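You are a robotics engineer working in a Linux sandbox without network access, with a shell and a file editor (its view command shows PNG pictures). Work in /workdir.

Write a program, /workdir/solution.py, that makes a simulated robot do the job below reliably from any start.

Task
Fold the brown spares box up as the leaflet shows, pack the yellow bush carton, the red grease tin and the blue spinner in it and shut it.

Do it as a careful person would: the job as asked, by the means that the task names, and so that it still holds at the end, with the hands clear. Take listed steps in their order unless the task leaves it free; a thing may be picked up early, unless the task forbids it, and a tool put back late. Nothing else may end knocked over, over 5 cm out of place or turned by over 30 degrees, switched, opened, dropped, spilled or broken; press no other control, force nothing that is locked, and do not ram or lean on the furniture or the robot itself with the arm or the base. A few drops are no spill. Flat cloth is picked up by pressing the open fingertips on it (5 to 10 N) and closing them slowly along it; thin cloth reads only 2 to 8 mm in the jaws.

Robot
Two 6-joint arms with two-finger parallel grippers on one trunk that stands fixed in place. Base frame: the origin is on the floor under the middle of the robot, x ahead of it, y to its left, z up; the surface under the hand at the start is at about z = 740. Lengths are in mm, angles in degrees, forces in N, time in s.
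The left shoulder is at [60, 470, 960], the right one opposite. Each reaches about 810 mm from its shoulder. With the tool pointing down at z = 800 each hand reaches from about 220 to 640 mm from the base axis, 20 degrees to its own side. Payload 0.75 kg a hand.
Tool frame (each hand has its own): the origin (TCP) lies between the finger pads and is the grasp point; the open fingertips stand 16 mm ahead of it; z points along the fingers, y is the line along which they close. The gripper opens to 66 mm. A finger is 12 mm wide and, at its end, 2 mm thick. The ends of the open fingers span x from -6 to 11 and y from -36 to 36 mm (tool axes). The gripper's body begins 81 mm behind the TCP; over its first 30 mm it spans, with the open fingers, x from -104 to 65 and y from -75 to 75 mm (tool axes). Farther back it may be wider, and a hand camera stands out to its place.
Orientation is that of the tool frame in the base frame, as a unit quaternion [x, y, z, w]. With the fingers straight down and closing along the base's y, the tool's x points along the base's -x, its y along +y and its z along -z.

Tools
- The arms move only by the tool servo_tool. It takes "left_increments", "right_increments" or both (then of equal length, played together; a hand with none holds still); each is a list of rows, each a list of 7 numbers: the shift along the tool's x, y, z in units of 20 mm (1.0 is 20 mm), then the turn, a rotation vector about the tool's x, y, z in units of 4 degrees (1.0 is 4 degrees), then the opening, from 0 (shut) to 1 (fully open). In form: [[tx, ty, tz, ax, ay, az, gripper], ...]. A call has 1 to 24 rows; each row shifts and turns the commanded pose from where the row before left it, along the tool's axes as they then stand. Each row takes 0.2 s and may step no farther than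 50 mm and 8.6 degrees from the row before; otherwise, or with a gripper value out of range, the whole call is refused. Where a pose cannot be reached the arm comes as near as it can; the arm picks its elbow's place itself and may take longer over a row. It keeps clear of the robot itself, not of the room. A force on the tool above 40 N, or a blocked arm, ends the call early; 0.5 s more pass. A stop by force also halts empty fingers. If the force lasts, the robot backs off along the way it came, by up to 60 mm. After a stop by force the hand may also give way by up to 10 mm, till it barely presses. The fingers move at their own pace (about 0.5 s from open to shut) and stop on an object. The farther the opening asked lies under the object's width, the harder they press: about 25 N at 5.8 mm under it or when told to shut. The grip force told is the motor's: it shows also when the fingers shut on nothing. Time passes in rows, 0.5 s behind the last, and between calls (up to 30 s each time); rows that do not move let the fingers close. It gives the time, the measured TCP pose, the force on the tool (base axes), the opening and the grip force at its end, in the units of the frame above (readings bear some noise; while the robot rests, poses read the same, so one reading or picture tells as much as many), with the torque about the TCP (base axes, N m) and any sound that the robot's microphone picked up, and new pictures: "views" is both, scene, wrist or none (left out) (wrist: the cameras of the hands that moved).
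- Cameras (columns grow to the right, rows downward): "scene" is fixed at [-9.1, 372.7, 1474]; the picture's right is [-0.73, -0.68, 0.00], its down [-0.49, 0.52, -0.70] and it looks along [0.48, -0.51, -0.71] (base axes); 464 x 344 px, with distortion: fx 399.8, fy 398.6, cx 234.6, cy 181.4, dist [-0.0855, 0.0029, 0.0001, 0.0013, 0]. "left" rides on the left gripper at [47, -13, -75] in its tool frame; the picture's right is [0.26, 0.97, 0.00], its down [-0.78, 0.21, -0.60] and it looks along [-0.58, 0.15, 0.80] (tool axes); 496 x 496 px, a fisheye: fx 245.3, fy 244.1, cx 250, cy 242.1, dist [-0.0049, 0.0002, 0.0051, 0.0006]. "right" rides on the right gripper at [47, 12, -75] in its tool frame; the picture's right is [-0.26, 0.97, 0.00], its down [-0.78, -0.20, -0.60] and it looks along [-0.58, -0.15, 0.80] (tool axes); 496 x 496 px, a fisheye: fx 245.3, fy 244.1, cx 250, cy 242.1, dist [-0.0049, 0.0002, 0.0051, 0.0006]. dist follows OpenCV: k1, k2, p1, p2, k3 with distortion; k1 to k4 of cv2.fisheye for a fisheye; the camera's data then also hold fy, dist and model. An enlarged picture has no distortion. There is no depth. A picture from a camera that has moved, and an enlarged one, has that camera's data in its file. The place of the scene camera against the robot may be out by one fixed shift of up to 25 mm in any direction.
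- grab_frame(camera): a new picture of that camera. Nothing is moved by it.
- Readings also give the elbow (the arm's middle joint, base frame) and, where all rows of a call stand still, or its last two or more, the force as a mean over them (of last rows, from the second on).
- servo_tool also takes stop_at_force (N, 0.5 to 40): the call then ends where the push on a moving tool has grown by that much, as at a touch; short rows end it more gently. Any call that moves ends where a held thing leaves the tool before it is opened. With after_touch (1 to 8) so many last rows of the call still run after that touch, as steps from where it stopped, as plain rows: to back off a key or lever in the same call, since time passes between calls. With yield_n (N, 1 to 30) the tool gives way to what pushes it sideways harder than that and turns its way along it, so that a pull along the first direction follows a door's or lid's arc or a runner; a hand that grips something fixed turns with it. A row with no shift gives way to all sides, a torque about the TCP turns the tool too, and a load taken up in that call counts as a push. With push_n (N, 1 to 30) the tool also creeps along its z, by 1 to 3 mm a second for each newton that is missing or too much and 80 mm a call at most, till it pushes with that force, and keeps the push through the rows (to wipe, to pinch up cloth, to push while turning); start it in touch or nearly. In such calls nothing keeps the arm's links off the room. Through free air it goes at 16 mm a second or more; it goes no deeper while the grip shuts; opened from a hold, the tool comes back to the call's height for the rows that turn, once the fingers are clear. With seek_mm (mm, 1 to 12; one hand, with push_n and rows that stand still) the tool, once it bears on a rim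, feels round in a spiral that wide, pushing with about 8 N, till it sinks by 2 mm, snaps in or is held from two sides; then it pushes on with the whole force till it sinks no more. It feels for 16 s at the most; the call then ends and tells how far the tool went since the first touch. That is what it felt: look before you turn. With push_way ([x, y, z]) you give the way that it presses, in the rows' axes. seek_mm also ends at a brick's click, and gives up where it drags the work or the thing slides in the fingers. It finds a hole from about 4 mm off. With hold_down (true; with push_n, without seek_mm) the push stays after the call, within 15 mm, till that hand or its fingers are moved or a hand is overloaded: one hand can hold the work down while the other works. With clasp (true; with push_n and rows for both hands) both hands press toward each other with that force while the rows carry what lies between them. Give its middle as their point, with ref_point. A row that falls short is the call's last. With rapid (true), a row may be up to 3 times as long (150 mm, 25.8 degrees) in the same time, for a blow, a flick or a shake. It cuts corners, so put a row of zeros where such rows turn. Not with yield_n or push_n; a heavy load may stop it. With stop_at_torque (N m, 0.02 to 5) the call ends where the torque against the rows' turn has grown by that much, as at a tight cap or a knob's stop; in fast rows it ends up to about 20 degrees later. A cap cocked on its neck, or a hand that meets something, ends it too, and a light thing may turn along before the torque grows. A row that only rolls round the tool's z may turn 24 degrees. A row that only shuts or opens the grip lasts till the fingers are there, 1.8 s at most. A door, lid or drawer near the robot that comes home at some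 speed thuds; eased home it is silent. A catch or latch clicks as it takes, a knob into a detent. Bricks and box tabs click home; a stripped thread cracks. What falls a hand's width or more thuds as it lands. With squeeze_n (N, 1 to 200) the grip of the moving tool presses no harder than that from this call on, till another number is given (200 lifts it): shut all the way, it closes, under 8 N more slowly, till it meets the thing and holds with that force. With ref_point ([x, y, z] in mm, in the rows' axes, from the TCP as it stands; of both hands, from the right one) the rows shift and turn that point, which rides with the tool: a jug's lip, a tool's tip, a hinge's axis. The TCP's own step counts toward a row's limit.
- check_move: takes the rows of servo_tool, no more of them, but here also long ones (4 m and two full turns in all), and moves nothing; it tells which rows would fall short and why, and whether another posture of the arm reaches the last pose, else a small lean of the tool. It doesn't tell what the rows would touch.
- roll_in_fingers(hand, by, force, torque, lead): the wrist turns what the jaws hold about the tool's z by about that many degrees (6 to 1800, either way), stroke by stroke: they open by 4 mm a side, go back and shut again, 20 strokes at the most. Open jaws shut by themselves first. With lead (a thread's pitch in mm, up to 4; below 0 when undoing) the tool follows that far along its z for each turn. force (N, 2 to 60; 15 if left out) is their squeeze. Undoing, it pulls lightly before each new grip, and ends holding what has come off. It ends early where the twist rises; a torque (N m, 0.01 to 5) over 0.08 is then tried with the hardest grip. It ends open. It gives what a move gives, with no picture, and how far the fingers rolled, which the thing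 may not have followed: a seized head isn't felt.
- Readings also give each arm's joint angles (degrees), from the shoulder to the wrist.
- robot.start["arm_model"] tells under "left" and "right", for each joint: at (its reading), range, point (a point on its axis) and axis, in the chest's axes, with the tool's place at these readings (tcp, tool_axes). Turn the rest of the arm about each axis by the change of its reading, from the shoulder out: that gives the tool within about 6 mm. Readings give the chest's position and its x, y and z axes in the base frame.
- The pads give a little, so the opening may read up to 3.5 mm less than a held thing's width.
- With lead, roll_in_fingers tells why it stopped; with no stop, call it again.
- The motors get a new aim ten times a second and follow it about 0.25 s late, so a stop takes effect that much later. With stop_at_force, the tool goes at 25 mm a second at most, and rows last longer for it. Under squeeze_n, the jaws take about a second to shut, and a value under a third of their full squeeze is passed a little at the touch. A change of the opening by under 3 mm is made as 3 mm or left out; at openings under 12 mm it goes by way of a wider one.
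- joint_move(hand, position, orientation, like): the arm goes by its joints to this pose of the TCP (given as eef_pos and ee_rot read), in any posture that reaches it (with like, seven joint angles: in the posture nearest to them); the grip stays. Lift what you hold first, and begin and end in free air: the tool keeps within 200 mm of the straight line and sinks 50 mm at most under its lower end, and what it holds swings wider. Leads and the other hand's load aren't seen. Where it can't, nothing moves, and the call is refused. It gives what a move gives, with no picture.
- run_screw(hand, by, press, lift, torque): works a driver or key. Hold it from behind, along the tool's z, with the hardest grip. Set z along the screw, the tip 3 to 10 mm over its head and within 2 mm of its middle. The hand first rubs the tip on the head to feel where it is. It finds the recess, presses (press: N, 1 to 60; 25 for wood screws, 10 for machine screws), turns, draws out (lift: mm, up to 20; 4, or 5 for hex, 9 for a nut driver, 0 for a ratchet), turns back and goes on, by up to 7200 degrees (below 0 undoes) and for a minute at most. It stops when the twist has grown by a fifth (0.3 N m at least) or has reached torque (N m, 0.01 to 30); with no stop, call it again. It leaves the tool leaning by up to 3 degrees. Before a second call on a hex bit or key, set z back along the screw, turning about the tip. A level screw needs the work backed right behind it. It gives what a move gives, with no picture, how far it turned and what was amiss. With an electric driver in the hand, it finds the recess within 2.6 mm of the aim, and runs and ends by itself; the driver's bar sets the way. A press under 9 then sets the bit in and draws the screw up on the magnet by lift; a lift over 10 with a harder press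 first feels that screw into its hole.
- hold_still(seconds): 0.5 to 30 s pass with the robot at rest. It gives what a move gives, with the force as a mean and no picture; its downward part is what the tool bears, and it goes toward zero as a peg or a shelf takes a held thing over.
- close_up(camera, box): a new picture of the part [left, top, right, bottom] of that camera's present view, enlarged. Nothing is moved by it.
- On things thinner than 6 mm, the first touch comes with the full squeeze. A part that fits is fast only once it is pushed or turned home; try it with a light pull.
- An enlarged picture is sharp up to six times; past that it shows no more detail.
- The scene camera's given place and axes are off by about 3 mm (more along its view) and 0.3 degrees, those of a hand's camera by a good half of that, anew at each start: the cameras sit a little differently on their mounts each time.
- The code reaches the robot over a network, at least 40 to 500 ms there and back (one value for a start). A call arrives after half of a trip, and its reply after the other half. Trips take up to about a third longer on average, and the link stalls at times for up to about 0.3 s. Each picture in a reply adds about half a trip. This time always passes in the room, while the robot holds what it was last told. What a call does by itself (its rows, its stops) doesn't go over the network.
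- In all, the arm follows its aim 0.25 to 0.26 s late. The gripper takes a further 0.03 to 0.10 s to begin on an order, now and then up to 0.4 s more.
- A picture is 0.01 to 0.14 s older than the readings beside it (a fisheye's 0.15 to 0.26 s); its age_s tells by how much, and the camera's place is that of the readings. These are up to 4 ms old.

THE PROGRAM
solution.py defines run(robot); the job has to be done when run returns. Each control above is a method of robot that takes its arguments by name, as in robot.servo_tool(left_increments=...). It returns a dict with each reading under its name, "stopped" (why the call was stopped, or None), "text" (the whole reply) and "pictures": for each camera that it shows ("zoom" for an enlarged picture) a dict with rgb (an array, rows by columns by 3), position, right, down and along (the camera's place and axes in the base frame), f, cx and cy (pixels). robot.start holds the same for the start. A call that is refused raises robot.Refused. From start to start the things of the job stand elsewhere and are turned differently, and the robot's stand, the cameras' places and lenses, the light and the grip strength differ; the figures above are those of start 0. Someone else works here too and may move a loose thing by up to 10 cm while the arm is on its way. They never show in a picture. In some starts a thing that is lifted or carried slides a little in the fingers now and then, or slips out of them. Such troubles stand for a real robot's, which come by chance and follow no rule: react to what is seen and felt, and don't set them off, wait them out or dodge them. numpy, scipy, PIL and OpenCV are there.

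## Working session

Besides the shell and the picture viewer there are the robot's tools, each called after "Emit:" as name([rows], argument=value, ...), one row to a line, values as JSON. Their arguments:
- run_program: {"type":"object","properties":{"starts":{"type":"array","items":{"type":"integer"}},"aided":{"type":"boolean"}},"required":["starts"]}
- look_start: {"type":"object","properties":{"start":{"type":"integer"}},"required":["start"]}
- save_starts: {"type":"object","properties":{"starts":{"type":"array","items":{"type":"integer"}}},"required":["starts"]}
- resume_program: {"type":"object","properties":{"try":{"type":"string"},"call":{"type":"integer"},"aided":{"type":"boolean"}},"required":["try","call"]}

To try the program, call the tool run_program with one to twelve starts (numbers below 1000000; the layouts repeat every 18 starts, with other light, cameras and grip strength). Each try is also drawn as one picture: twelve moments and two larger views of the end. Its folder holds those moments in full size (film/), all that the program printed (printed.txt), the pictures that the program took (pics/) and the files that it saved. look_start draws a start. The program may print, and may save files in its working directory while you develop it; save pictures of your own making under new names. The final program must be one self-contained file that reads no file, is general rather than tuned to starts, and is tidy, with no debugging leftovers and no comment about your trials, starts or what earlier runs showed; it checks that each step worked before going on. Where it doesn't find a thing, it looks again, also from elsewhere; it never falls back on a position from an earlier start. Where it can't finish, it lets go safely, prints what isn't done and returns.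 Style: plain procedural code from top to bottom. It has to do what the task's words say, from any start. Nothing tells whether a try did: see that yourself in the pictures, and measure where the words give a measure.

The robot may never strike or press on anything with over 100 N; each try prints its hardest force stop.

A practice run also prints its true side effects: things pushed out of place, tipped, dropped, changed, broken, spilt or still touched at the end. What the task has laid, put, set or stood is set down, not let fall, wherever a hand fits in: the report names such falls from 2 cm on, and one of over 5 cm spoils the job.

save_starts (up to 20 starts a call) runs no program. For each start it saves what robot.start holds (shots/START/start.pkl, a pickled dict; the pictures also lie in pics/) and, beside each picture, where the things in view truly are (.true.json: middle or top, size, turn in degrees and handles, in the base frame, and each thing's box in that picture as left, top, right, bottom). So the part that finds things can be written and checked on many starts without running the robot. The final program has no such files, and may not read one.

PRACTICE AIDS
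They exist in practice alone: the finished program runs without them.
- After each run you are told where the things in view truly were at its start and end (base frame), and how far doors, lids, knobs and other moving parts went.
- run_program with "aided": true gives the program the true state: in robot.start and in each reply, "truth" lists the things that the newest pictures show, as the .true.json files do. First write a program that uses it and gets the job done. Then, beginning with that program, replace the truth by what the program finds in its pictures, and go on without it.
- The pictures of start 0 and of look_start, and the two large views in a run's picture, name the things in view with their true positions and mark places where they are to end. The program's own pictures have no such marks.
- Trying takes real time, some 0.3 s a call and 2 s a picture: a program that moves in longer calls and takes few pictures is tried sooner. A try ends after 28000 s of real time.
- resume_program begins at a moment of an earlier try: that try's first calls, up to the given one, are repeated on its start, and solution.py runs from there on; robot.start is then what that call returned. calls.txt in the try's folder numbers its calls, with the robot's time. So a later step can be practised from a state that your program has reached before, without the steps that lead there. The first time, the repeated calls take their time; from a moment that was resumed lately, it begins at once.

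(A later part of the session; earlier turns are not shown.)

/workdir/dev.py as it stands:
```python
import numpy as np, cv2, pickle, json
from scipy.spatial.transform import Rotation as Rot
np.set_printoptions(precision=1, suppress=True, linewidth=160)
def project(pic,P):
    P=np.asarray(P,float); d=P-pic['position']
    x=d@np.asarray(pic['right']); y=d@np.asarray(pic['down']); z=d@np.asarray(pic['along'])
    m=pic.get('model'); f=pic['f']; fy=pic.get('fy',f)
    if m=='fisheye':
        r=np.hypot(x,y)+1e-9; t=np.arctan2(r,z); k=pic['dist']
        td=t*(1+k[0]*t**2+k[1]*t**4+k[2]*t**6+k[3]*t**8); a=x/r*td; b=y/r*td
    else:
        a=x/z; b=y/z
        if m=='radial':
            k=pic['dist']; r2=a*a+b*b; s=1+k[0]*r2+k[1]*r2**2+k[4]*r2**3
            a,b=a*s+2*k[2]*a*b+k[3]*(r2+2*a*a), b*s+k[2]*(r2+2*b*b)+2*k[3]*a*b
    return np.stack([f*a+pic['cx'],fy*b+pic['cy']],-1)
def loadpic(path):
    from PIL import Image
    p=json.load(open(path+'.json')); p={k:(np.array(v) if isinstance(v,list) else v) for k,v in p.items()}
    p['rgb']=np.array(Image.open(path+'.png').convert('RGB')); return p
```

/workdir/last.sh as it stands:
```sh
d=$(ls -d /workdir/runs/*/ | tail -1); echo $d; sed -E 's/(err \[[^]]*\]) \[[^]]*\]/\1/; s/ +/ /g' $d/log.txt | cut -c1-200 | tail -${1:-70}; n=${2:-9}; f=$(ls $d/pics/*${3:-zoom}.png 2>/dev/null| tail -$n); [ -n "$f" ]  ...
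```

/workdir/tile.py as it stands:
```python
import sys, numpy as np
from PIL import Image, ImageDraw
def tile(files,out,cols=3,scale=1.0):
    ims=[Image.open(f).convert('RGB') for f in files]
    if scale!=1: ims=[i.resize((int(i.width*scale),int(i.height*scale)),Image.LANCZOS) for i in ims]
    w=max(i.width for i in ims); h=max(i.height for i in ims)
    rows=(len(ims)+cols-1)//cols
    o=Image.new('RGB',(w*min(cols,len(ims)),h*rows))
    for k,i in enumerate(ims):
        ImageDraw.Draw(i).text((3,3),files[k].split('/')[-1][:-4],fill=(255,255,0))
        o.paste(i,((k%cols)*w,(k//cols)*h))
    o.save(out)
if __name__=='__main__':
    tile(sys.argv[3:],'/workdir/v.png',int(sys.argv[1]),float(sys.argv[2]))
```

Emit:
resume_program(try="075_start11", call=367, aided=true)

```text
start 11: the program ran to its end; ended at 866 s after 2 calls; force stops 0; side effects: spares box is still touched; picture: runs/078_start11/film.png
truly, at the start (base frame, mm): brown spares box middle [402.0, -103.0, 749.0], turned -180.0 degrees; yellow bush carton middle [435.0, 186.0, 758.0], turned -17.0 degrees; brown spares box inside top [402.0, -105.0, 751.0], turned -180.0 degrees; red grease tin middle [329.0, 254.0, 755.0], turned -84.0 degrees; blue spinner middle [360.0, 171.0, 758.0], turned -111.0 degrees; brown spares box right side middle [295.0, -103.0, 749.0], turned to -0.0 degrees (shut 90.0, open 0.0); black work board middle [402.0, -150.0, 744.0], turned -90.0 degrees; brown spares box right front ear middle [295.0, 9.0, 749.0], turned to -0.0 degrees (shut 90.0, open 0.0); brown spares box front wall middle [402.0, 9.0, 749.0], turned to -0.0 degrees (shut 90.0, open 0.0); brown spares box right back ear middle [295.0, -215.0, 749.0], turned to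 0.0 degrees (shut 90.0, open 0.0); brown spares box back wall middle [402.0, -216.0, 749.0], turned to -0.0 degrees (shut 90.0, open 0.0); brown spares box wall top middle [402.0, 38.0, 749.0], turned to 0.0 degrees (shut 90.0, open 0.0); brown spares box left side middle [509.0, -103.0, 749.0], turned to -0.0 degrees (shut 90.0, open 0.0); brown spares box inner wall middle [402.0, 66.0, 749.0], turned to 0.0 degrees (shut 90.0, open 0.0); brown spares box left front ear middle [509.0, 9.0, 749.0], turned to -0.0 degrees (shut 90.0, open 0.0); purple plug middle [493.0, 341.0, 746.0], turned 90.0 degrees
truly, at the end (base frame, mm): brown spares box middle [396.0, 2.0, 749.0], turned -178.0 degrees; yellow bush carton middle [296.0, 444.0, 750.0], turned -90.0 degrees; brown spares box inside top [396.0, 1.0, 751.0], turned -178.0 degrees; red grease tin middle [297.0, 372.0, 750.0], turned -80.0 degrees; blue spinner middle [298.0, 288.0, 750.0], turned -109.0 degrees; brown spares box inner wall middle [394.0, 82.0, 776.0], turned to 99.1 degrees (shut 90.0, open 0.0); brown spares box front wall middle [393.0, 89.0, 775.0], turned to 89.5 degrees (shut 90.0, open 0.0); brown spares box wall top middle [393.0, 86.0, 801.0], turned to 80.0 degrees (shut 90.0, open 0.0); brown spares box right front ear middle [341.0, 84.0, 775.0], turned to 89.6 degrees (shut 90.0, open 0.0); brown spares box left side middle [477.0, 5.0, 775.0], turned to 91.5 degrees (shut 90.0, open 0.0); brown spares box right side middle [314.0, 0.0, 775.0], turned to 89.6 degrees (shut 90.0, open 0.0); brown spares box lid flap middle [405.0, -268.0, 896.0], turned to 1.4 degrees (shut 90.0, open 0.0); brown spares box left back ear middle [451.0, -80.0, 774.0], turned to 89.0 degrees (shut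 90.0, open 0.0); brown spares box right back ear middle [346.0, -84.0, 775.0], turned to 87.5 degrees (shut 90.0, open 0.0); brown spares box back wall middle [399.0, -104.0, 765.0], turned to 38.5 degrees (shut 90.0, open 0.0); brown spares box left lid wing middle [484.0, -176.0, 849.0], turned to 75.6 degrees (shut 90.0, open 0.0)
truly, parts that move: brown spares box right side turns from 90 (shut) to 0 (open) degrees: -0 at the start, -0 to 89.6 on the way, 89.6 at the end; brown spares box right front ear turns from 90 (shut) to 0 (open) degrees: -0 at the start, -0 to 89.6 on the way, 89.6 at the end; brown spares box front wall turns from 90 (shut) to 0 (open) degrees: -0 at the start, -0 to 89.5 on the way, 89.5 at the end; brown spares box right back ear turns from 90 (shut) to 0 (open) degrees: 0 at the start, 0 to 87.5 on the way, 87.5 at the end; brown spares box back wall turns from 90 (shut) to 0 (open) degrees: -0 at the start, -0 to 38.5 on the way, 38.5 at the end; brown spares box wall top turns from 90 (shut) to 0 (open) degrees: 0 at the start, 0 to 80 on the way, 80 at the end; brown spares box left side turns from 90 (shut) to 0 (open) degrees: -0 at the start, -0 to 91.5 on the way, 91.5 at the end; brown spares box inner wall turns from 90 (shut) to 0 (open) degrees: 0 at the start, 0 to 99.1 on the way, 99.1 at the end
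```

```bash
cd /workdir && ./last.sh 80 | sed -E 's/ (fw|in|top|eFB|eNB|eNF|eFF|sN|sF)=[-0-9]+//g'
```

```text
/workdir/runs/078_start11/
368 sync r [ 78.4 -304.4 190.5] err [-0.4 -0.8 -4.9] F [13. -1. -3.] g 29.9 0.1 | box[-0. -0. 0.] y2 t0 bk=38 wF=76 tk=1
EXC Refused('1.0262737205235477 is not a number from 0 to 1') ['run:7', 'clamp:116', 'to:57', 'move:31', 'follow:48', 'play:56', 'call:19', 'call:68', '_answer:54']
```

```bash
cd /workdir && ls && wc -l *.py && cat solution.py && cat back.py
```

```text
__pycache__
arm.py
back.py
cal.py
dev.py
ears.py
fitb.py
fitk.py
fitk2.py
fold.py
fr.py
fr2.py
fr3.py
fr4.py
fr5.py
front.py
front2.py
kin.py
last.sh
lib.py
m0.png
m1.png
model.py
mont.py
mot.py
pics
pipe.py
rect.png
rect.py
reg.py
runs
shots
sides.py
solution.py
stage.py
start0
t1.py
tile.py
top.py
tr.py
v.png
   91 arm.py
  121 back.py
   53 cal.py
   20 dev.py
   13 ears.py
   24 fitb.py
   33 fitk.py
   21 fitk2.py
   32 fold.py
   19 fr.py
   18 fr2.py
   15 fr3.py
   11 fr4.py
   24 fr5.py
   54 front.py
   44 front2.py
   29 kin.py
   93 lib.py
   57 model.py
   11 mont.py
   95 mot.py
   18 pipe.py
   15 rect.py
   20 reg.py
   52 sides.py
    9 solution.py
   46 stage.py
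   10 t1.py
   14 tile.py
   15 top.py
   11 tr.py
 1088 total
import sys; sys.path.insert(0,'/workdir')
from back import *
import back
@guarded
def run(robot):
    begin(robot,('075_start11',367)); G['strict']=0; boxtruth(); h='right'
    clamp(h,'wF'); mark()
    flap(h,'wN',(-110,-266),22,1,130,60); clamp(h,'wN'); ridge(); mark()
    tuck(); mark(); flatten(h,'tk',1,g1=3); look((0,-200,100)); mark()
from front2 import *
NAMES={'sN':'sideN','sF':'sideF','eNF':'earNF','eFF':'earFF','eNB':'earNB','eFB':'earFB','fw':'front','top':'top','in':'inner','bk':'back','lid':'lid','wN':'wingN','wF':'wingF','tk':'tuck'}
def state(**o): return {NAMES[k]:o.get(k,now(k)) for k in NAMES}
def on(name,p,z,y,**o):
    """tip and tool axes, given on the flat blank, as carried by that panel"""
    R,t=model.frames(state(**o))[NAMES[name]]
    return W(*(R@np.array([*p,0.][:3])+t)),WR(R@tool(np.array(z,float),np.array(y,float)))
def dry(h,ws,other=None,tag=''):
    from scipy.spatial import cKDTree
    J=np.array([joints(h,w[0]-w[1]@TIP,w[1]) for w in ws]); o='left' if h=='right' else 'right'; c=cKDTree(cloud(*(other or tip(o)),0))
    cl=[cloud(w[0],w[1],w[2] if len(w)>2 else 3) for w in ws]; b=np.vstack([k[-len(BODY):] for k in cl])
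    print(tag,'L',J[:,0].min().round(),J[:,0].max().round(),'fr',J[:,1].round()[::2],'pitch',J[:,2].min().round(),J[:,2].max().round(),'roll',J[:,3].round()[::2],'hands',round(min(c.query(k)[0].min() for k in cl)),'low',(b[:,2].min()-748).round())
def twist(h,name,p,z,s,a1,back,dwell=12,run=45,fix=None):
    fix=fix or {}
    def at(a):
        c,R=on(name,p,z,s*Z,**{name:a},**fix); return c,nearer(h,c,R,3) if name in('eFF','eFB') else R
    a0=now(name); c,R=at(a0); b=-R[:,2]
    to(h,c+b*(run+25),R,30); fine(h,c+b*run*.7,R,tol=2); fine(h,c,R,step=10,n=1); grip(h,0,sq=16,rows=5); sg(h,'grasp')
    along(h,[at(a) for a in np.linspace(a0,60,9)]); sg(h,'twist'); along(h,[at(a) for a in np.linspace(66,a1,12)]); sg(h,'twist')
    if dwell: call('hold_still',seconds=dwell); sg(h,'held')
    along(h,[at(a) for a in np.linspace(a1,back,8)]); grip(h,20,sq=200,rows=2); c,R=at(back); to(h,c-R[:,2]*(run+15)); sg(h,'off'); boxtruth()
def p_backears():
    release('right'); to('right',W(0,-170,150),WR(DOWN)); hold('left',0,83,WR(rot(X,-35)@rot(Z,-90)@DOWN),24,z=50); boxtruth()
    twist('right','eNB',(-112.5,-119.5),X,1,148,88); twist('right','eFB',(112.5,-119.5),-X,1,148,88); mark('backears')
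def p_backwall():
    h='right'; release('left'); R=WR(rot(X,45)@DOWN); y=WR(rot(X,45)@Y)*30
    to(h,W(0,-250,150),WR(rot(X,20)@DOWN)); to(h,W(0,-364,50)+y,R,60); fine(h,W(0,-359,4)+y,R,tol=1.5)
    s=now('sN'); p=W(-81.5-28*cos(s),-40,28*sin(s)); Q=WR(rot(Y,s-90)@rot(X,-15)@rot(Z,-90)@DOWN); o='left'
    to(o,p+Z*70,Q,30); fine(o,p+Z*35,Q,tol=2); fine(o,p,Q,step=10,n=1); grip(o,0,sq=22,rows=5); sg(o,'grasp')
    to(o,p+Z*12,WR(rot(X,-4))@S['box'][0].T@Q,step=5,turn=1); sg(o,'lifted'); look((0,-300,10),40)
    to(h,W(0,-325,4)+y,R,step=8); sg(h,'under')
    to(o,p,Q,step=5,turn=1); sg(o,'set down'); grip(o,24,sq=200,rows=2); to(o,p+Z*60); boxtruth()
    hold(o,0,20,WR(rot(X,-22)@DOWN),26); boxtruth(); mark('under')
    def at(a,f=1):
        l=np.interp(a,[30,90],[45,35]); e=np.array([0,-cos(a),sin(a)]); n=np.array([0,sin(a),cos(a)]); sag=np.interp(a,[0,17,90],[0,-40,-25])*f
        return W(*(-86.5*Y+e*238+n*(sag-2)+rot(X,l)@Y*30)),WR(rot(X,l)@DOWN),60,WR(n*f)
    for A in((20,26,34,44),(54,66,78),(88,97,102)):
        along(h,[at(a) for a in A]); sg(h,'raise')
    call('hold_still',seconds=12); sg(h,'held')
    along(h,[at(a,0) for a in(80,70,60,50,44)]); p,R=tip(h); to(h,p-R[:,2]*50); sg(h,'off'); boxtruth(); look((0,-150,80)); mark('backwall')
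def sync(h,p,R):
    a=read_of(h,p-R@TIP,R); a=shifted(a,basis(h,*a)@friction(h,a)[1])
    call('joint_move',hand=h,position=a[0].tolist(),orientation=Rot.from_matrix(a[1]).as_quat().tolist()); S['cmd'][h]=a; S['goal'][h]=(p,R,0,0*Z); S['load'][h]=np.zeros(6); sg(h,'sync')
def flap(h,name,p,z,s,a1,bk1,dwell=8):
    bk0=now('bk'); a0=now(name)
    def at(a,bk): return on(name,p,z,s*Z,**{name:a},bk=bk,lid=0)
    c,R=on(name,p,z,s*Z); b=-R[:,2]
    to(h,c+b*100,R,44); fine(h,c+b*60,R,tol=2); fine(h,c,R,step=10,n=1); grip(h,0,sq=20,rows=5); sg(h,'grasp')
    along(h,[at(a0+(60-a0)*t,bk0+(bk1-bk0)*t) for t in np.linspace(0,1,9)]); sg(h,'twist'); along(h,[at(a,bk1) for a in np.linspace(66,a1,12)]); sg(h,'twist')
    call('hold_still',seconds=dwell); sg(h,'held'); a2=a1*.6
    along(h,[at(a1+(a2-a1)*t,bk1+(bk0+4-bk1)*t) for t in np.linspace(0,1,8)]); grip(h,30,sq=200,rows=2); c,R=tip(h); to(h,c-R[:,2]*100); sg(h,'off'); boxtruth()
def flatten(h,name,s,g1=16,dwell=10):
    def at(p,top,g): return (*on('lid',(*p,top-g/2),Y,s*Z),g)
    if name=='tk': P=[(0,-375),(0,-335),(0,-300),(0,-285),(0,-272)]
    else: su=1 if name=='wF' else -1; P=[(su*122,-350),(su*122,-250),(su*100,-250),(su*83,-250),(su*66,-250)]
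    ws=[at(p,t,g) for p,t,g in zip(P,(29,29,32,31,27),(56,56,56,50,40))]; last=at(P[-1],g1-1.5,g1); rel=at(P[-1],52,62); out=at((P[-1][0],-370),52,62)
    to(h,*ws[0]); fine(h,*ws[1],tol=2); sg(h,'beside')
    for w in ws[2:]: to(h,*w,step=6); sg(h,'push')
    to(h,*last,step=3,rest=3); sg(h,'pinch'); call('hold_still',seconds=dwell); sg(h,'held')
    to(h,*rel,step=6); to(h,*out); sg(h,'off'); boxtruth()
def flap(h,name,p,beta,s,a1,bk1,dwell=8):
    bk0=now('bk'); a0=now(name)
    def at(a,bk,b=beta): return on(name,p,(sin(b),cos(b),0),s*Z,**{name:a},bk=bk,lid=0)
    c,R=at(a0,bk0,0); b=-R[:,2]; sync(h,c+b*120,R)
    to(h,c+b*95,R,44); fine(h,c+b*70,R,tol=2); to(h,c,R,step=15); sg(h,'astride')
    along(h,[(*at(a0,bk0+(bk1-bk0)*t,beta*t),44-34*t) for t in np.linspace(0,1,5)]); fine(h,*at(a0,bk1),n=1); grip(h,0,sq=20,rows=4); sg(h,'grasp')
    along(h,[at(a,bk1) for a in np.linspace(a0,60,9)]); sg(h,'twist'); along(h,[at(a,bk1) for a in np.linspace(66,a1,12)]); sg(h,'twist')
    call('hold_still',seconds=dwell); sg(h,'held'); a2=a1*.6
    along(h,[at(a1+(a2-a1)*t,bk1+(bk0+6-bk1)*t) for t in np.linspace(0,1,8)]); grip(h,30,sq=200,rows=2); c,R=tip(h); to(h,c-R[:,2]*100); sg(h,'off'); boxtruth()
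def flatten(h,name,s,g1=6,dwell=10):
    bk=now('bk')
    def at(p,top,g): return (*on('lid',(*p,top-g/2),Y,s*Z,bk=bk,lid=0),g)
    if name=='tk': ws=[at((0,v),t,g) for v,t,g in((-375,31,56),(-322,31,56),(-300,33,56),(-286,31,40),(-270,27,29),(-256,22,24))]; end=(0,-256)
    else: su=1 if name=='wF' else -1; ws=[at((su*u,v),t,g) for u,v,t,g in((122,-350,31,56),(116,-250,31,56),(100,-250,33,56),(86,-250,32,46),(76,-250,25,30),(66,-250,12,14))]; end=(su*60,-250)
    to(h,*ws[0]); fine(h,*ws[1],tol=2); sg(h,'beside')
    for w in ws[2:]: to(h,*w,step=6); sg(h,'push')
    to(h,*at(end,g1-1.5,g1),step=3,rest=3); sg(h,'pinch'); call('hold_still',seconds=dwell); sg(h,'held')
    to(h,*at(end,52,62),step=6); to(h,*at((end[0],-375),52,62)); sg(h,'off'); boxtruth()
def tuck(h='right',a1=132,dwell=8):
    bk0=now('bk'); a0=now('tk')
    def at(a,bk): return on('tk',(0,-328),(sin(15),cos(15),0),Z,tk=a,bk=bk,lid=0)
    c,R=at(a0,bk0); b=-R[:,2]; sync(h,c+b*90,R)
    to(h,c+b*60,R,44); fine(h,c+b*30,R,tol=2); to(h,c,R,step=15); grip(h,0,sq=20,rows=4); sg(h,'grasp')
    along(h,[at(a,bk0) for a in np.linspace(a0,80,12)]); sg(h,'twist'); along(h,[at(80+(a1-80)*t,bk0+(26-bk0)*t) for t in np.linspace(0,1,9)]); sg(h,'twist')
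    call('hold_still',seconds=dwell); sg(h,'held'); a2=a1*.6
    along(h,[at(a1+(a2-a1)*t,26+(bk0+4-26)*t) for t in np.linspace(0,1,8)]); grip(h,30,sq=200,rows=2); c,R=tip(h); to(h,c-R[:,2]*50); sg(h,'off'); boxtruth()
def ridge():
    release('left'); hold('left',0,85,WR(rot(X,-35)@DOWN),24,z=53); boxtruth()
def shut(h='right',s=135):
    def at(bk,lid,off=2,f=1):
        R,t=model.frames({'back':bk,'lid':lid})['lid']; l=np.interp(bk+lid,[40,90,180],[50,50,32])
        return W(*(R@np.array([0,-138-s,-off])+t)),WR(rot(X,l)@rot(Z,0)@DOWN),0,WR(R@Z*f)
    bk0=now('bk')
    def low(bk,off):
        c=at(bk,0,off); return c[0],WR(rot(X,np.interp(bk,[40,90],[105,65]))@DOWN),0,c[3]
    c,R=low(bk0,25)[:2]; sync(h,c+WR(-Y*70),R); to(h,c,R,0); sg(h,'behind')
    along(h,[low(b,2) for b in np.linspace(bk0,88,9)]); sg(h,'up'); mark()
    for A in((8,16,26,36),(46,56,64),(70,74),(78,),(82,),(86,),(90,)):
        along(h,[at(90,l,f=1.5) for l in A]); sg(h,'over')
    look((0,0,40),50); mark()
    for F in(8,16,24): to(h,F=-F*Z,rest=3); sg(h,f'press{F}')
    to(h,F=0*Z); to(h,tip(h)[0]+Z*30,step=5); sg(h,'lifted'); to(h,W(0,-100,230)); sg(h,'off'); look((0,0,40),50)
_bt=boxtruth
def boxtruth():
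    _bt(); T=S['truth']
    if 'back wall' not in T:
        for k in('lid flap','right lid wing','left lid wing','lid'):
            if k in T:
                p=B(np.array(T[k]['pivot'],float)); S['seen']['back wall']=dict(S['seen']['back wall'],now=np.degrees(np.arctan2(p[2],-86.5-p[1]))); break
def clamp(h,name,g1=6,dwell=10,v=-258):
    bk=now('bk'); su=1 if name=='wF' else -1
    def at(t,gam,open_=0,xb=-17,v=v):
        c=np.array([sin(gam),cos(gam)]); s=np.array([cos(gam),-sin(gam)]); E=42.5*np.array([cos(t),sin(t)])+1.5*np.array([sin(t),-cos(t)])
        b=np.array([xb,-1.5])+s*8*min(1,gam/10); g=(E-b)@c if t<180 else g1; m=b+c*g/2
        return (*on('lid',(su*(77.5+m[0]),v,m[1]),Y,np.array([su*c[0],0,c[1]]),bk=bk,lid=0),g+open_)
    t0=now(name); w=at(t0,26,17); sync(h,w[0]-w[1][:,2]*120,w[1]); to(h,*at(t0,26,17,v=v-100)); fine(h,*at(t0,26,17,v=v-45),tol=1.5); fine(h,*w,step=15,n=1); sg(h,'astride')
    to(h,*at(t0,26,0),rest=2); sg(h,'touch')
    for T in(((85,19),(95,11)),((105,4),(115,0))):
        along(h,[at(t,gam,-3) for t,gam in T],turn=3); sg(h,'roll')
    to(h,*at(180,0),rest=4); sg(h,'pinch'); call('hold_still',seconds=dwell); sg(h,'held')
    along(h,[at(115,0,3),at(95,11,14),at(90,14,18,v=-375)]); sg(h,'off'); boxtruth()
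```

```bash
cd /workdir && cat lib.py arm.py mot.py
```

```text
import numpy as np, cv2, pickle, json, os, re
from scipy.spatial.transform import Rotation as Rot
from dev import project
np.set_printoptions(precision=1, suppress=True, linewidth=200)
S={'cmd':{}, 'grip':{}, 'last':None, 'n':0}
G={}
def log(*a):
    with open('log.txt','a') as f: print(*a,file=f)
def unit(v): v=np.asarray(v,float); return v/np.linalg.norm(v)
def rot(axis,deg): return Rot.from_rotvec(unit(axis)*np.radians(deg)).as_matrix()
X,Y,Z=np.eye(3)
DOWN=np.diag([-1.,1,-1])
def tool(z,y):
    z=unit(z); y=unit(y-z*np.dot(y,z)); return np.column_stack([np.cross(y,z),y,z])
def pose(h,r=None):
    r=r or S['last']; return np.array(r[h+'_eef_pos'],float),Rot.from_quat(r[h+'_ee_rot']).as_matrix()
def force(h): return np.array(S['last'].get(h+'_mean force',S['last'][h+'_ft_force']))
def call(name,**k):
    r=getattr(G['robot'],name)(**k); S['n']+=1
    if 'left_eef_pos' in r: S['last']={a:b for a,b in r.items() if a not in('pictures','truth')}
    G['r']=r
    if r.get('truth'): S['truth']={t['name'].replace('brown spares box ','').replace('brown spares ',''):t for t in r['truth']}; S.setdefault('seen',{}).update(S['truth'])
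    return r
def mark(tag=''):
    pickle.dump(S,open(f'state_{S["n"]}.pkl','wb')); log('== mark',S['n'],tag)
def begin(robot,resume=None):
    G['robot']=robot
    if resume:
        S.update(pickle.load(open(f'/workdir/runs/{resume[0]}/state_{resume[1]}.pkl','rb'))); S.setdefault('seen',dict(S['truth']))
    else:
        S['last']={a:b for a,b in robot.start.items() if a not in('pictures','truth')}
        for h in('left','right'): S['cmd'][h]=pose(h); S['grip'][h]=1.
        if robot.start.get('truth'): S['truth']={t['name'].replace('brown spares box ','').replace('brown spares ',''):t for t in robot.start['truth']}
def interp(a,b,t):
    return a[0]+(b[0]-a[0])*t, a[1]@Rot.from_rotvec(Rot.from_matrix(a[1].T@b[1]).as_rotvec()*t).as_matrix()
def play(paths,step=40,turn=8,**opt):
    """paths: {hand:[(p,R,grip),...]} of equal length, in commanded coordinates"""
    hands=list(paths); cur={h:(*S['cmd'][h],S['grip'][h]) for h in hands}; rows={h:[] for h in hands}; ps={h:[] for h in hands}; src=[]
    for k in range(len(paths[hands[0]])):
        n=1
        for h in hands:
            a,b=cur[h],paths[h][k]
            n=max(n,int(np.ceil(np.linalg.norm(b[0]-a[0])/step-1e-6)),int(np.ceil(np.degrees(Rot.from_matrix(a[1].T@b[1]).magnitude())/turn-1e-6)))
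        src+=[k]*n
        for h in hands:
            a,b=cur[h],paths[h][k]; prev=a; g=a[2] if len(b)<3 or b[2] is None else b[2]
            for i in range(1,n+1):
                p,R=interp(a,b,i/n)
                rows[h].append([float(x) for x in np.r_[prev[1].T@(p-prev[0])/20,np.degrees(Rot.from_matrix(prev[1].T@R).as_rotvec())/4,a[2]+(g-a[2])*i/n]])
                prev=(p,R); ps[h].append((p,R))
            cur[h]=(b[0],b[1],g)
    N=len(rows[hands[0]]); views=opt.pop('views',None)
    for i in range(0,N,24):
        o=dict(opt)
        if views and i+24>=N: o['views']=views
        r=call('servo_tool',**{h+'_increments':rows[h][i:i+24] for h in hands},**o)
        for h in hands:
            j=min(i+24,N)-1; S['cmd'][h]=ps[h][j]; S['grip'][h]=rows[h][j][6]
        with open('trace.pkl','ab') as f: pickle.dump((S['n'],{h:ps[h][i:i+24] for h in hands},dict(S['cmd']),S['last']),f)
        t=r['text'].split('\n'); ex=[l for l in t if not l.startswith(('left_','right_','time','chest','left joints','right joints','stops so far'))]
        if ex: log('   >>',S['n'],' | '.join(ex)[:400])
        if G.get('strict',1) and (r['stopped'] and 'left the tool' not in r['text'] and 'stop_at_force' not in o or 'out of reach' in r['text']): raise RuntimeError('fault')
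        if r['stopped']:
            for h in('left','right'): S['cmd'][h]=G['halted'](h)
            m=re.search(r'stopped in row (\d+)',r['text']); j=min(i+int(m[1])-1,N-1) if m else min(i+24,N)-1; r['at']=src[j]
            for h in hands: S['grip'][h]=rows[h][j][6]
            for h in('left','right'):
                if h not in hands and np.any(S.get('load',{}).get(h,0)) and not G.get('busy'): G['busy']=1; G['restore'](h); G['busy']=0
            return r
    return r
def go(h,p,R=None,g=None,**opt):
    return play({h:[(np.array(p,float),S['cmd'][h][1] if R is None else R,g)]},**opt)
def show(h,tag=''):
    p,R=pose(h); c=S['cmd'][h]
    log(S['n'],tag,h,'p',p,'cmd-p',c[0]-p,'drot',np.degrees(Rot.from_matrix(c[1]@R.T).as_rotvec()),'F',force(h),'gap',S['last'][h+'_finger_gap'],S['last'][h+'_gripper_force'])
def grab(c):
    r=call('grab_frame',camera=c); return r['pictures'][c]
def zoom(P,half=60,cam='scene'):
    if 'scene' not in S: S['scene']={k:v for k,v in grab('scene').items() if k!='rgb'}
    p=project(S['scene'],P); p=np.clip(p,[half,half*.75],[464-half,344-half*.75])
    return call('close_up',camera='scene',box=[int(p[0]-half),int(p[1]-half*.75),int(p[0]+half),int(p[1]+half*.75)])['pictures']['zoom']
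def angles():
    T=S.get('truth',{}); b=T.get('box')
    return (f"box {b['centre']} yaw {b['yaw']} tilt {b['tilt']} " if b else '')+' '.join(f"{k.replace('right','N').replace('left','F').replace(' ','_')}={t['now']:.0f}" for k,t in T.items() if 'now' in t)

def wz(h,box=(130,110,370,290)): return call('close_up',camera=h,box=list(box))['pictures']['zoom']

def guarded(f):
    def run(robot):
        try: f(robot)
        except Exception as e:
            import traceback; t=traceback.extract_tb(e.__traceback__); log('EXC',repr(e),[f'{x.name}:{x.lineno}' for x in t][1:])
    return run
from lib import *
import cal, model
SHOULDER={'left':np.array([60,470,960.]),'right':np.array([60,-470,960.])}
TIP=np.array([3.5,0,16.])
def chain(h,p,R):
    """joint points and axes for a TCP pose, wrist pitched down"""
    s=SHOULDER[h]; z=R[:,2]; w=p-200*z; d=w-s; rad=unit([d[0],d[1],0]); side=np.cross(Z,rad)
    L=min(np.linalg.norm(d),605.); a=np.arccos((306**2+L*L-300**2)/(2*306*L)); e=s+306*(rot(side,-np.degrees(a))@unit(d))
    f=unit(w-e); b=unit(np.cross(f,z))
    return np.array([s,s,e,w,w,w]),np.array([Z,side,side,f,b,z])
def basis(h,p,R):
    pts,axs=chain(h,p,R)
    return np.vstack([np.cross(axs,p-pts).T*np.pi/180,axs.T])
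def true_of(h,p,R):
    c=S.get('cal',{}).get(h)
    if c is None: return p,R
    x=basis(h,p,R)@c[:6]; return p+x[:3]+c[12:15]+R@S.get('mountk',0*c[6:9]).__mul__(c[6:9]),Rot.from_rotvec(np.radians(x[3:])).as_matrix()@R
def read_of(h,p,R):
    a,B=p,R
    for i in range(4):
        q,Q=true_of(h,a,B); a=a+p-q; B=R@Q.T@B
    return a,B
def tip(h):
    p,R=true_of(h,*pose(h)); return p+R@TIP,R
def cmdtip(h):
    p,R=true_of(h,*S['cmd'][h]); return p+R@TIP,R
def conv(h,w):
    p,R=read_of(h,np.asarray(w[0],float)-w[1]@TIP,w[1]); return (p,R,w[2] if len(w)>2 else None)
def path(h,ws,**o): return play({h:[conv(h,w) for w in ws]},**o)
def both(wl,wr,**o): return play({'left':[conv('left',w) for w in wl],'right':[conv('right',w) for w in wr]},**o)
def mv(h,p,R=None,g=None,**o): return path(h,[(p,cmdtip(h)[1] if R is None else R,g)],**o)
def rel(h,d,g=None,**o): c=cmdtip(h); return mv(h,c[0]+d,c[1],g,**o)
def settle(h,p,R=None,g=None,tol=1.,n=5,**o):
    R=cmdtip(h)[1] if R is None else R
    mv(h,p,R,g,**o)
    for i in range(n):
        e=p-tip(h)[0]
        if np.linalg.norm(e)<tol: break
        rel(h,e*.9)
def joints(h,p,R):
    pts,axs=chain(h,p,R); s,e,w=pts[0],pts[2],pts[3]; side,f,b,z=axs[2:]
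    sg=lambda a,c,n: np.degrees(np.arctan2(np.cross(a,c)@n,a@c))
    return np.array([np.linalg.norm(w-s),sg(side,b,f),sg(f,z,b),sg(b,R[:,1],z)])
def calibrate():
    Rb,tb=cal.boxpose(S['truth']); S['box']=(Rb,tb); S['cal']={}; got={}
    go('left',[230,330,1000],DOWN)
    for h,sg in(('right',1),('left',-1)):
        A=[];b=[]; d=None
        for off,tilt,ax,spin in [((-30,-20,170),0,X,0),((0,0,120),30,X,90),((0,0,110),50,X,0),((-40,0,130),30,-Y,45),((-30,-50,110),25,Y,45)]:
            R=rot(ax*([sg,1,1]),tilt)@rot(Z,spin*sg)@DOWN
            if h=='left': R=rot(X,-15)@R
            p=tb+np.array(off)*[1,sg,1]+([0,70,0] if h=='left' else 0)
            play({h:[(p,R,1),(p,R,1),(p,R,1)]}); pic=grab(h); p,R=pose(h)
            M=np.hstack([basis(h,p,R),np.block([[R,0*R],[0*R,R*.15]]),np.eye(6)[:,:3]*.5]); x0=np.zeros(6) if d is None else M@d
            rg=np.random.default_rng(0); x,a,n,m=max((cal.fit(pic,p,Rb,tb,x0=x0+rg.normal(size=6)*[3,3,3,2.5,2.5,3]*(k>0)) for k in range(6)),key=lambda r:r[1]); W=np.array([1,1,1,3,3,3])
            if a<.85*n: log('bad fit',a,n); continue
            A.append(M*W[:,None]); b.append(x*W)
            AA=np.vstack(A); bb=np.concatenate(b); d=np.linalg.solve(AA.T@AA+np.eye(15)*.05,AA.T@bb); e=AA@d-bb
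        d[12:]*=.5
        got[h]=d; log(h,d,'rms',np.sqrt((e**2).mean()))
        go(h,[330,-250,980] if sg>0 else [200,300,1000],DOWN)
    S['cal']=got
def W(u,v,z=0): return S['box'][1]+S['box'][0]@np.array([u,v,z],float)
def B(p): return S['box'][0].T@(p-S['box'][1])
def WR(R): return S['box'][0]@R
def st(h,tag=''):
    p,R=tip(h); c=cmdtip(h)[0]
    log(S['n'],tag,h[0],'tip',B(p),'cmd-',S['box'][0].T@(c-p),'F',force(h).round(),'gap',S['last'][h+'_finger_gap'],S['last'][h+'_gripper_force'],'|',brief())
SHORT={'right side':'sN','left side':'sF','right front ear':'eNF','left front ear':'eFF','right back ear':'eNB','left back ear':'eFB','front wall':'fw','wall top':'top','inner wall':'in','back wall':'bk','lid':'lid','right lid wing':'wN','left lid wing':'wF','lid flap':'tk'}
def brief():
    T=S.get('truth',{}); b=T.get('box'); s=''
    if b: s=f"box{B(np.array(b['centre'])+[0,0,.5]).round()} y{(b['yaw']%360)-180:.0f} t{b['tilt']} "
    return s+' '.join(f"{SHORT.get(k,k)}={t['now']:.0f}" for k,t in sorted(T.items()) if 'now' in t and abs(t['now'])>=1)

def arc(h,piv,ax,degs,g=None,**o):
    c=cmdtip(h); off=c[0]-tip(h)[0]; t=tip(h)[0]
    return path(h,[(piv+rot(ax,a)@(t-piv)+off,rot(ax,a)@c[1],g) for a in degs],**o)
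def wait(h,s,tag=''):
    call('hold_still',seconds=s); st(h,f'wait{s}'+tag)
def now(n): return S['seen'][{v:k for k,v in SHORT.items()}[n]]['now']
def boxtruth():
    T=S['truth']; b=T['box']; yaw=None
    try:
        A=[];Bv=[]
        for k,uv in(('right side',(-81.5,0)),('left side',(81.5,0)),('front wall',(0,86.5)),('back wall',(0,-86.5))):
            if k in T: A.append(complex(*uv)); Bv.append(complex(*T[k]['pivot'][:2]))
        A.append(0); Bv.append(complex(*b['centre'][:2])); A=np.array(A); Bv=np.array(Bv)
        ys=[np.angle(complex(*T[k]['axis'][:2])/z) for k,z in(('right side',1j),('left side',-1j),('front wall',1),('back wall',-1)) if k in T]
        z=np.exp(1j*np.mean(ys+[np.radians(b['yaw']%360-180)])); t=(Bv-z*A).mean()
        S['box']=(rot(Z,np.degrees(np.angle(z))),np.array([t.real,t.imag,749.5]))
    except Exception as e: log('boxtruth',e)
from arm import *
BAND=np.array([.1,.55,.42,.25,.25,.25])
STIFF=np.array([75,280,215,78,37,10.4])
def six(F): return np.r_[F,0,0,0][:6]
def at(r,F): return np.r_[F,np.cross(r,F)]
def diff(a,b): return np.r_[a[0]-b[0],np.degrees(Rot.from_matrix(a[1]@b[1].T).as_rotvec())]
def shifted(a,x): return a[0]+x[:3],Rot.from_rotvec(np.radians(x[3:])).as_matrix()@a[1]
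def tojoints(h,a,x):
    J=basis(h,*a); Wt=np.array([1,1,1,4,4,4])[:,None]; J=J*Wt
    return np.linalg.solve(J.T@J+np.eye(6)*.05,J.T@(x*Wt[:,0]))
def loadlead(h,a,F):
    pts,axs=chain(h,*a); t=a[0]+a[1]@TIP
    return np.degrees((np.cross(axs,(t-pts)/1000)@F[:3]+axs@six(F)[3:]/1000)/STIFF)
def friction(h,a):
    pts,axs=chain(h,*a); m=np.array([pts[0]+pts[2],pts[2]+pts[3],pts[3]+a[0]])/2000*[[1],[1],[1]]; w=np.array([1,1,1.2])
    g1=w@(np.cross(m-pts[1]/1000,Z)@axs[1]); g2=w[1:]@(np.cross(m[1:]-pts[2]/1000,Z)@axs[2])
    return np.array([.12,.16+.67*abs(g1),.2+.52*abs(g2),.18,.22,.19]),np.array([0,1.08*g1-.13,.58*g2,0,0,0])
def move(step=30,turn=6.5,rest=1,**kw):
    """left=/right= lists of (tip, R, gap mm); load {hand: force that the tip is to exert}"""
    paths={h:kw.pop(h) for h in('left','right') if h in kw}; S.setdefault('load',{'left':np.zeros(3),'right':np.zeros(3)})
    cur={h:(*tip(h),S['grip'][h]*66,six(S['load'][h])) for h in paths}; dense={h:[] for h in paths}
    for k in range(max(len(p) for p in paths.values())):
        goal={}
        for h in paths:
            w=list(paths[h][min(k,len(paths[h])-1)])+[None]*3; goal[h]=tuple(cur[h][i] if w[i] is None else six(w[i]) if i==3 else w[i] for i in range(4))
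        n=max(1,*[int(np.ceil(max(np.linalg.norm(diff(goal[h],cur[h])[:3])/step,np.linalg.norm(diff(goal[h],cur[h])[3:])/turn)-1e-6)) for h in paths])
        for h in paths:
            dense[h]+=[(*interp(cur[h],goal[h],i/n),cur[h][2]+(goal[h][2]-cur[h][2])*i/n,cur[h][3]+(goal[h][3]-cur[h][3])*i/n) for i in range(1,n+1)]; cur[h]=goal[h]
    clearance(dense); S.setdefault('goal',{}).update(cur)
    for k in range(6):
        r=follow(dense,rest,kw)
        if not r['stopped'] or 'left the tool' not in r['text']: return r
        dense={h:d[min(r['at'],len(d)-1):] for h,d in dense.items()}
    return r
G['halted']=lambda h:shifted(pose(h),basis(h,*pose(h))@friction(h,pose(h))[1]*.9)
G['restore']=lambda h:move(**{h:[(None,)]})
def follow(dense,rest,kw):
    out={}
    for h in dense:
        prev=pose(h); F0=S['load'][h]; S['load'][h]=dense[h][-1][3]
        BAND,sag=friction(h,prev); lead=np.clip(tojoints(h,prev,diff(S['cmd'][h],prev))-loadlead(h,prev,F0)-sag,-BAND-.7,BAND+.7); out[h]=[]
        for t,R,g,F in dense[h]:
            a=read_of(h,t-R@TIP,R); dq=tojoints(h,a,diff(a,prev)); prev=a; BAND,sag=friction(h,a); BAND=BAND*np.interp(-F[2],[6,12],[1,0])
            lead=np.where(dq>0,np.maximum(lead,np.minimum(lead+8*dq,BAND)),np.minimum(lead,np.maximum(lead+8*dq,-BAND)))
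            lead+=(np.clip(lead,-BAND,BAND)-lead)*(np.minimum(abs(dq),1) if F[2]>-6 else 1)
            out[h].append((*shifted(a,basis(h,*a)@(lead+sag+loadlead(h,a,F))),g/66))
        out[h]+=[out[h][-1]]*rest
    return play(out,step=49,turn=8.5,**kw)
def unwind(h,a,b):
    """the pose half way from a to b that keeps the wrist roll within its range"""
    ja,jb=[joints(h,p-R@TIP,R)[3] for p,R in(a,b)]
    p,R=interp((a[0],a[1]@rot(Z,-ja)),(b[0],b[1]@rot(Z,-jb)),.5)
    return p,R@rot(Z,(ja+jb)/2)
def to(h,p=None,R=None,g=None,F=None,**o):
    ws=[(p,R,g,None if F is None else np.array(F,float))]; a=tip(h)
    if R is not None and np.linalg.norm(diff(a,(a[0],R))[3:])>70: ws.insert(0,unwind(h,a,(a[0] if p is None else p,R)))
    return move(**{h:ws},**o)
def along(h,ws,**o): return move(**{h:ws},**o)
def fine(h,p,R=None,g=None,tol=.8,n=3,**o):
    to(h,p,R,g,**o); R=S['goal'][h][1]
    for i in range(n):
        if np.linalg.norm(p-tip(h)[0])<tol and np.linalg.norm(diff(tip(h),(p,R))[3:])<tol*.5: break
        to(h,p,R)
def grip(h,g,sq=None,rows=1,**o):
    if sq: o['squeeze_n']=sq
    return play({h:[(*S['cmd'][h],g/66)]*rows},**o)
def gap(h): return S['last'][h+'_finger_gap']
def sg(h,tag=''):
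    p,R=tip(h); g=S['goal'][h]; e=diff((p,R),g)
    log(S['n'],tag,h[0],B(p),'err',S['box'][0].T@e[:3],e[3:],'F',force(h).round(),'g',gap(h),S['last'][h+'_gripper_force'],'|',brief())

def home():
    for h,p in(('left',[330,250,1000]),('right',[330,-250,1000])):
        call('joint_move',hand=h,position=p,orientation=[0,1,0,0]); S['cmd'][h]=(np.array(p,float),DOWN)
def look(P=(0,0,0),half=70): return zoom(W(*P),half)
def turn(h,piv,ax,deg,g=None,per=6,**o):
    p,R=tip(h); n=int(np.ceil(abs(deg)/per))
    return along(h,[(piv+rot(ax,a)@(p-piv),rot(ax,a)@R,None) for a in np.linspace(0,deg,n+1)[1:]],**o)

def hold(h,u,v,R,F=18,z=1.5):
    c=W(u,v,z+abs(R[2,0])*5); to(h,c+Z*70,R,0); fine(h,c+Z*6,R,tol=1.5); to(h,c,R,step=3,F=-5*Z); to(h,F=-F*Z,rest=2); sg(h,'hold')
def _grid(x,y,z,s=12): return np.array(np.meshgrid(*[np.linspace(a,b,int((b-a)/s)+2) for a,b in(x,y,z)])).reshape(3,-1).T
BODY=np.vstack([_grid((-30,30),(-75,75),(-125,-81)),_grid((-112,0),(-25,25),(-150,-84)),_grid((30,65),(-35,35),(-130,-70)),_grid((-35,35),(-35,35),(-230,-125))])
def cloud(t,R,g):
    f=[[x*np.interp(b,[0,62,97],[5,31,31])+3.5*(b<10),s*(g/2+y),16-b] for b in range(0,97,6) for x in(-1,0,1) for s in(-1,1) for y in(b*.087,min(2+b*.45,26))]
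    return t-R@TIP+np.vstack([f,BODY])@R.T
def clearance(dense):
    from scipy.spatial import cKDTree
    n=len(next(iter(dense.values()))); m=1e9; lo=1e9; plat=1e9
    for i in range(n):
        c={h:cloud(*(dense[h][i][:3] if h in dense else(*tip(h),gap(h)))) for h in('left','right')}
        m=min(m,cKDTree(c['left']).query(c['right'])[0].min())
        for h in dense:
            b=c[h][-len(BODY):]; lo=min(lo,b[:,2].min()-748); plat=min(plat,np.r_[999,b[b[:,2]<840,0]].min())
    if (m<15 or lo<12 or plat<195) and not G.get('quiet'): log(f'   !! hands {m:.0f} low {lo:.0f} platform-x {plat:.0f}')
```

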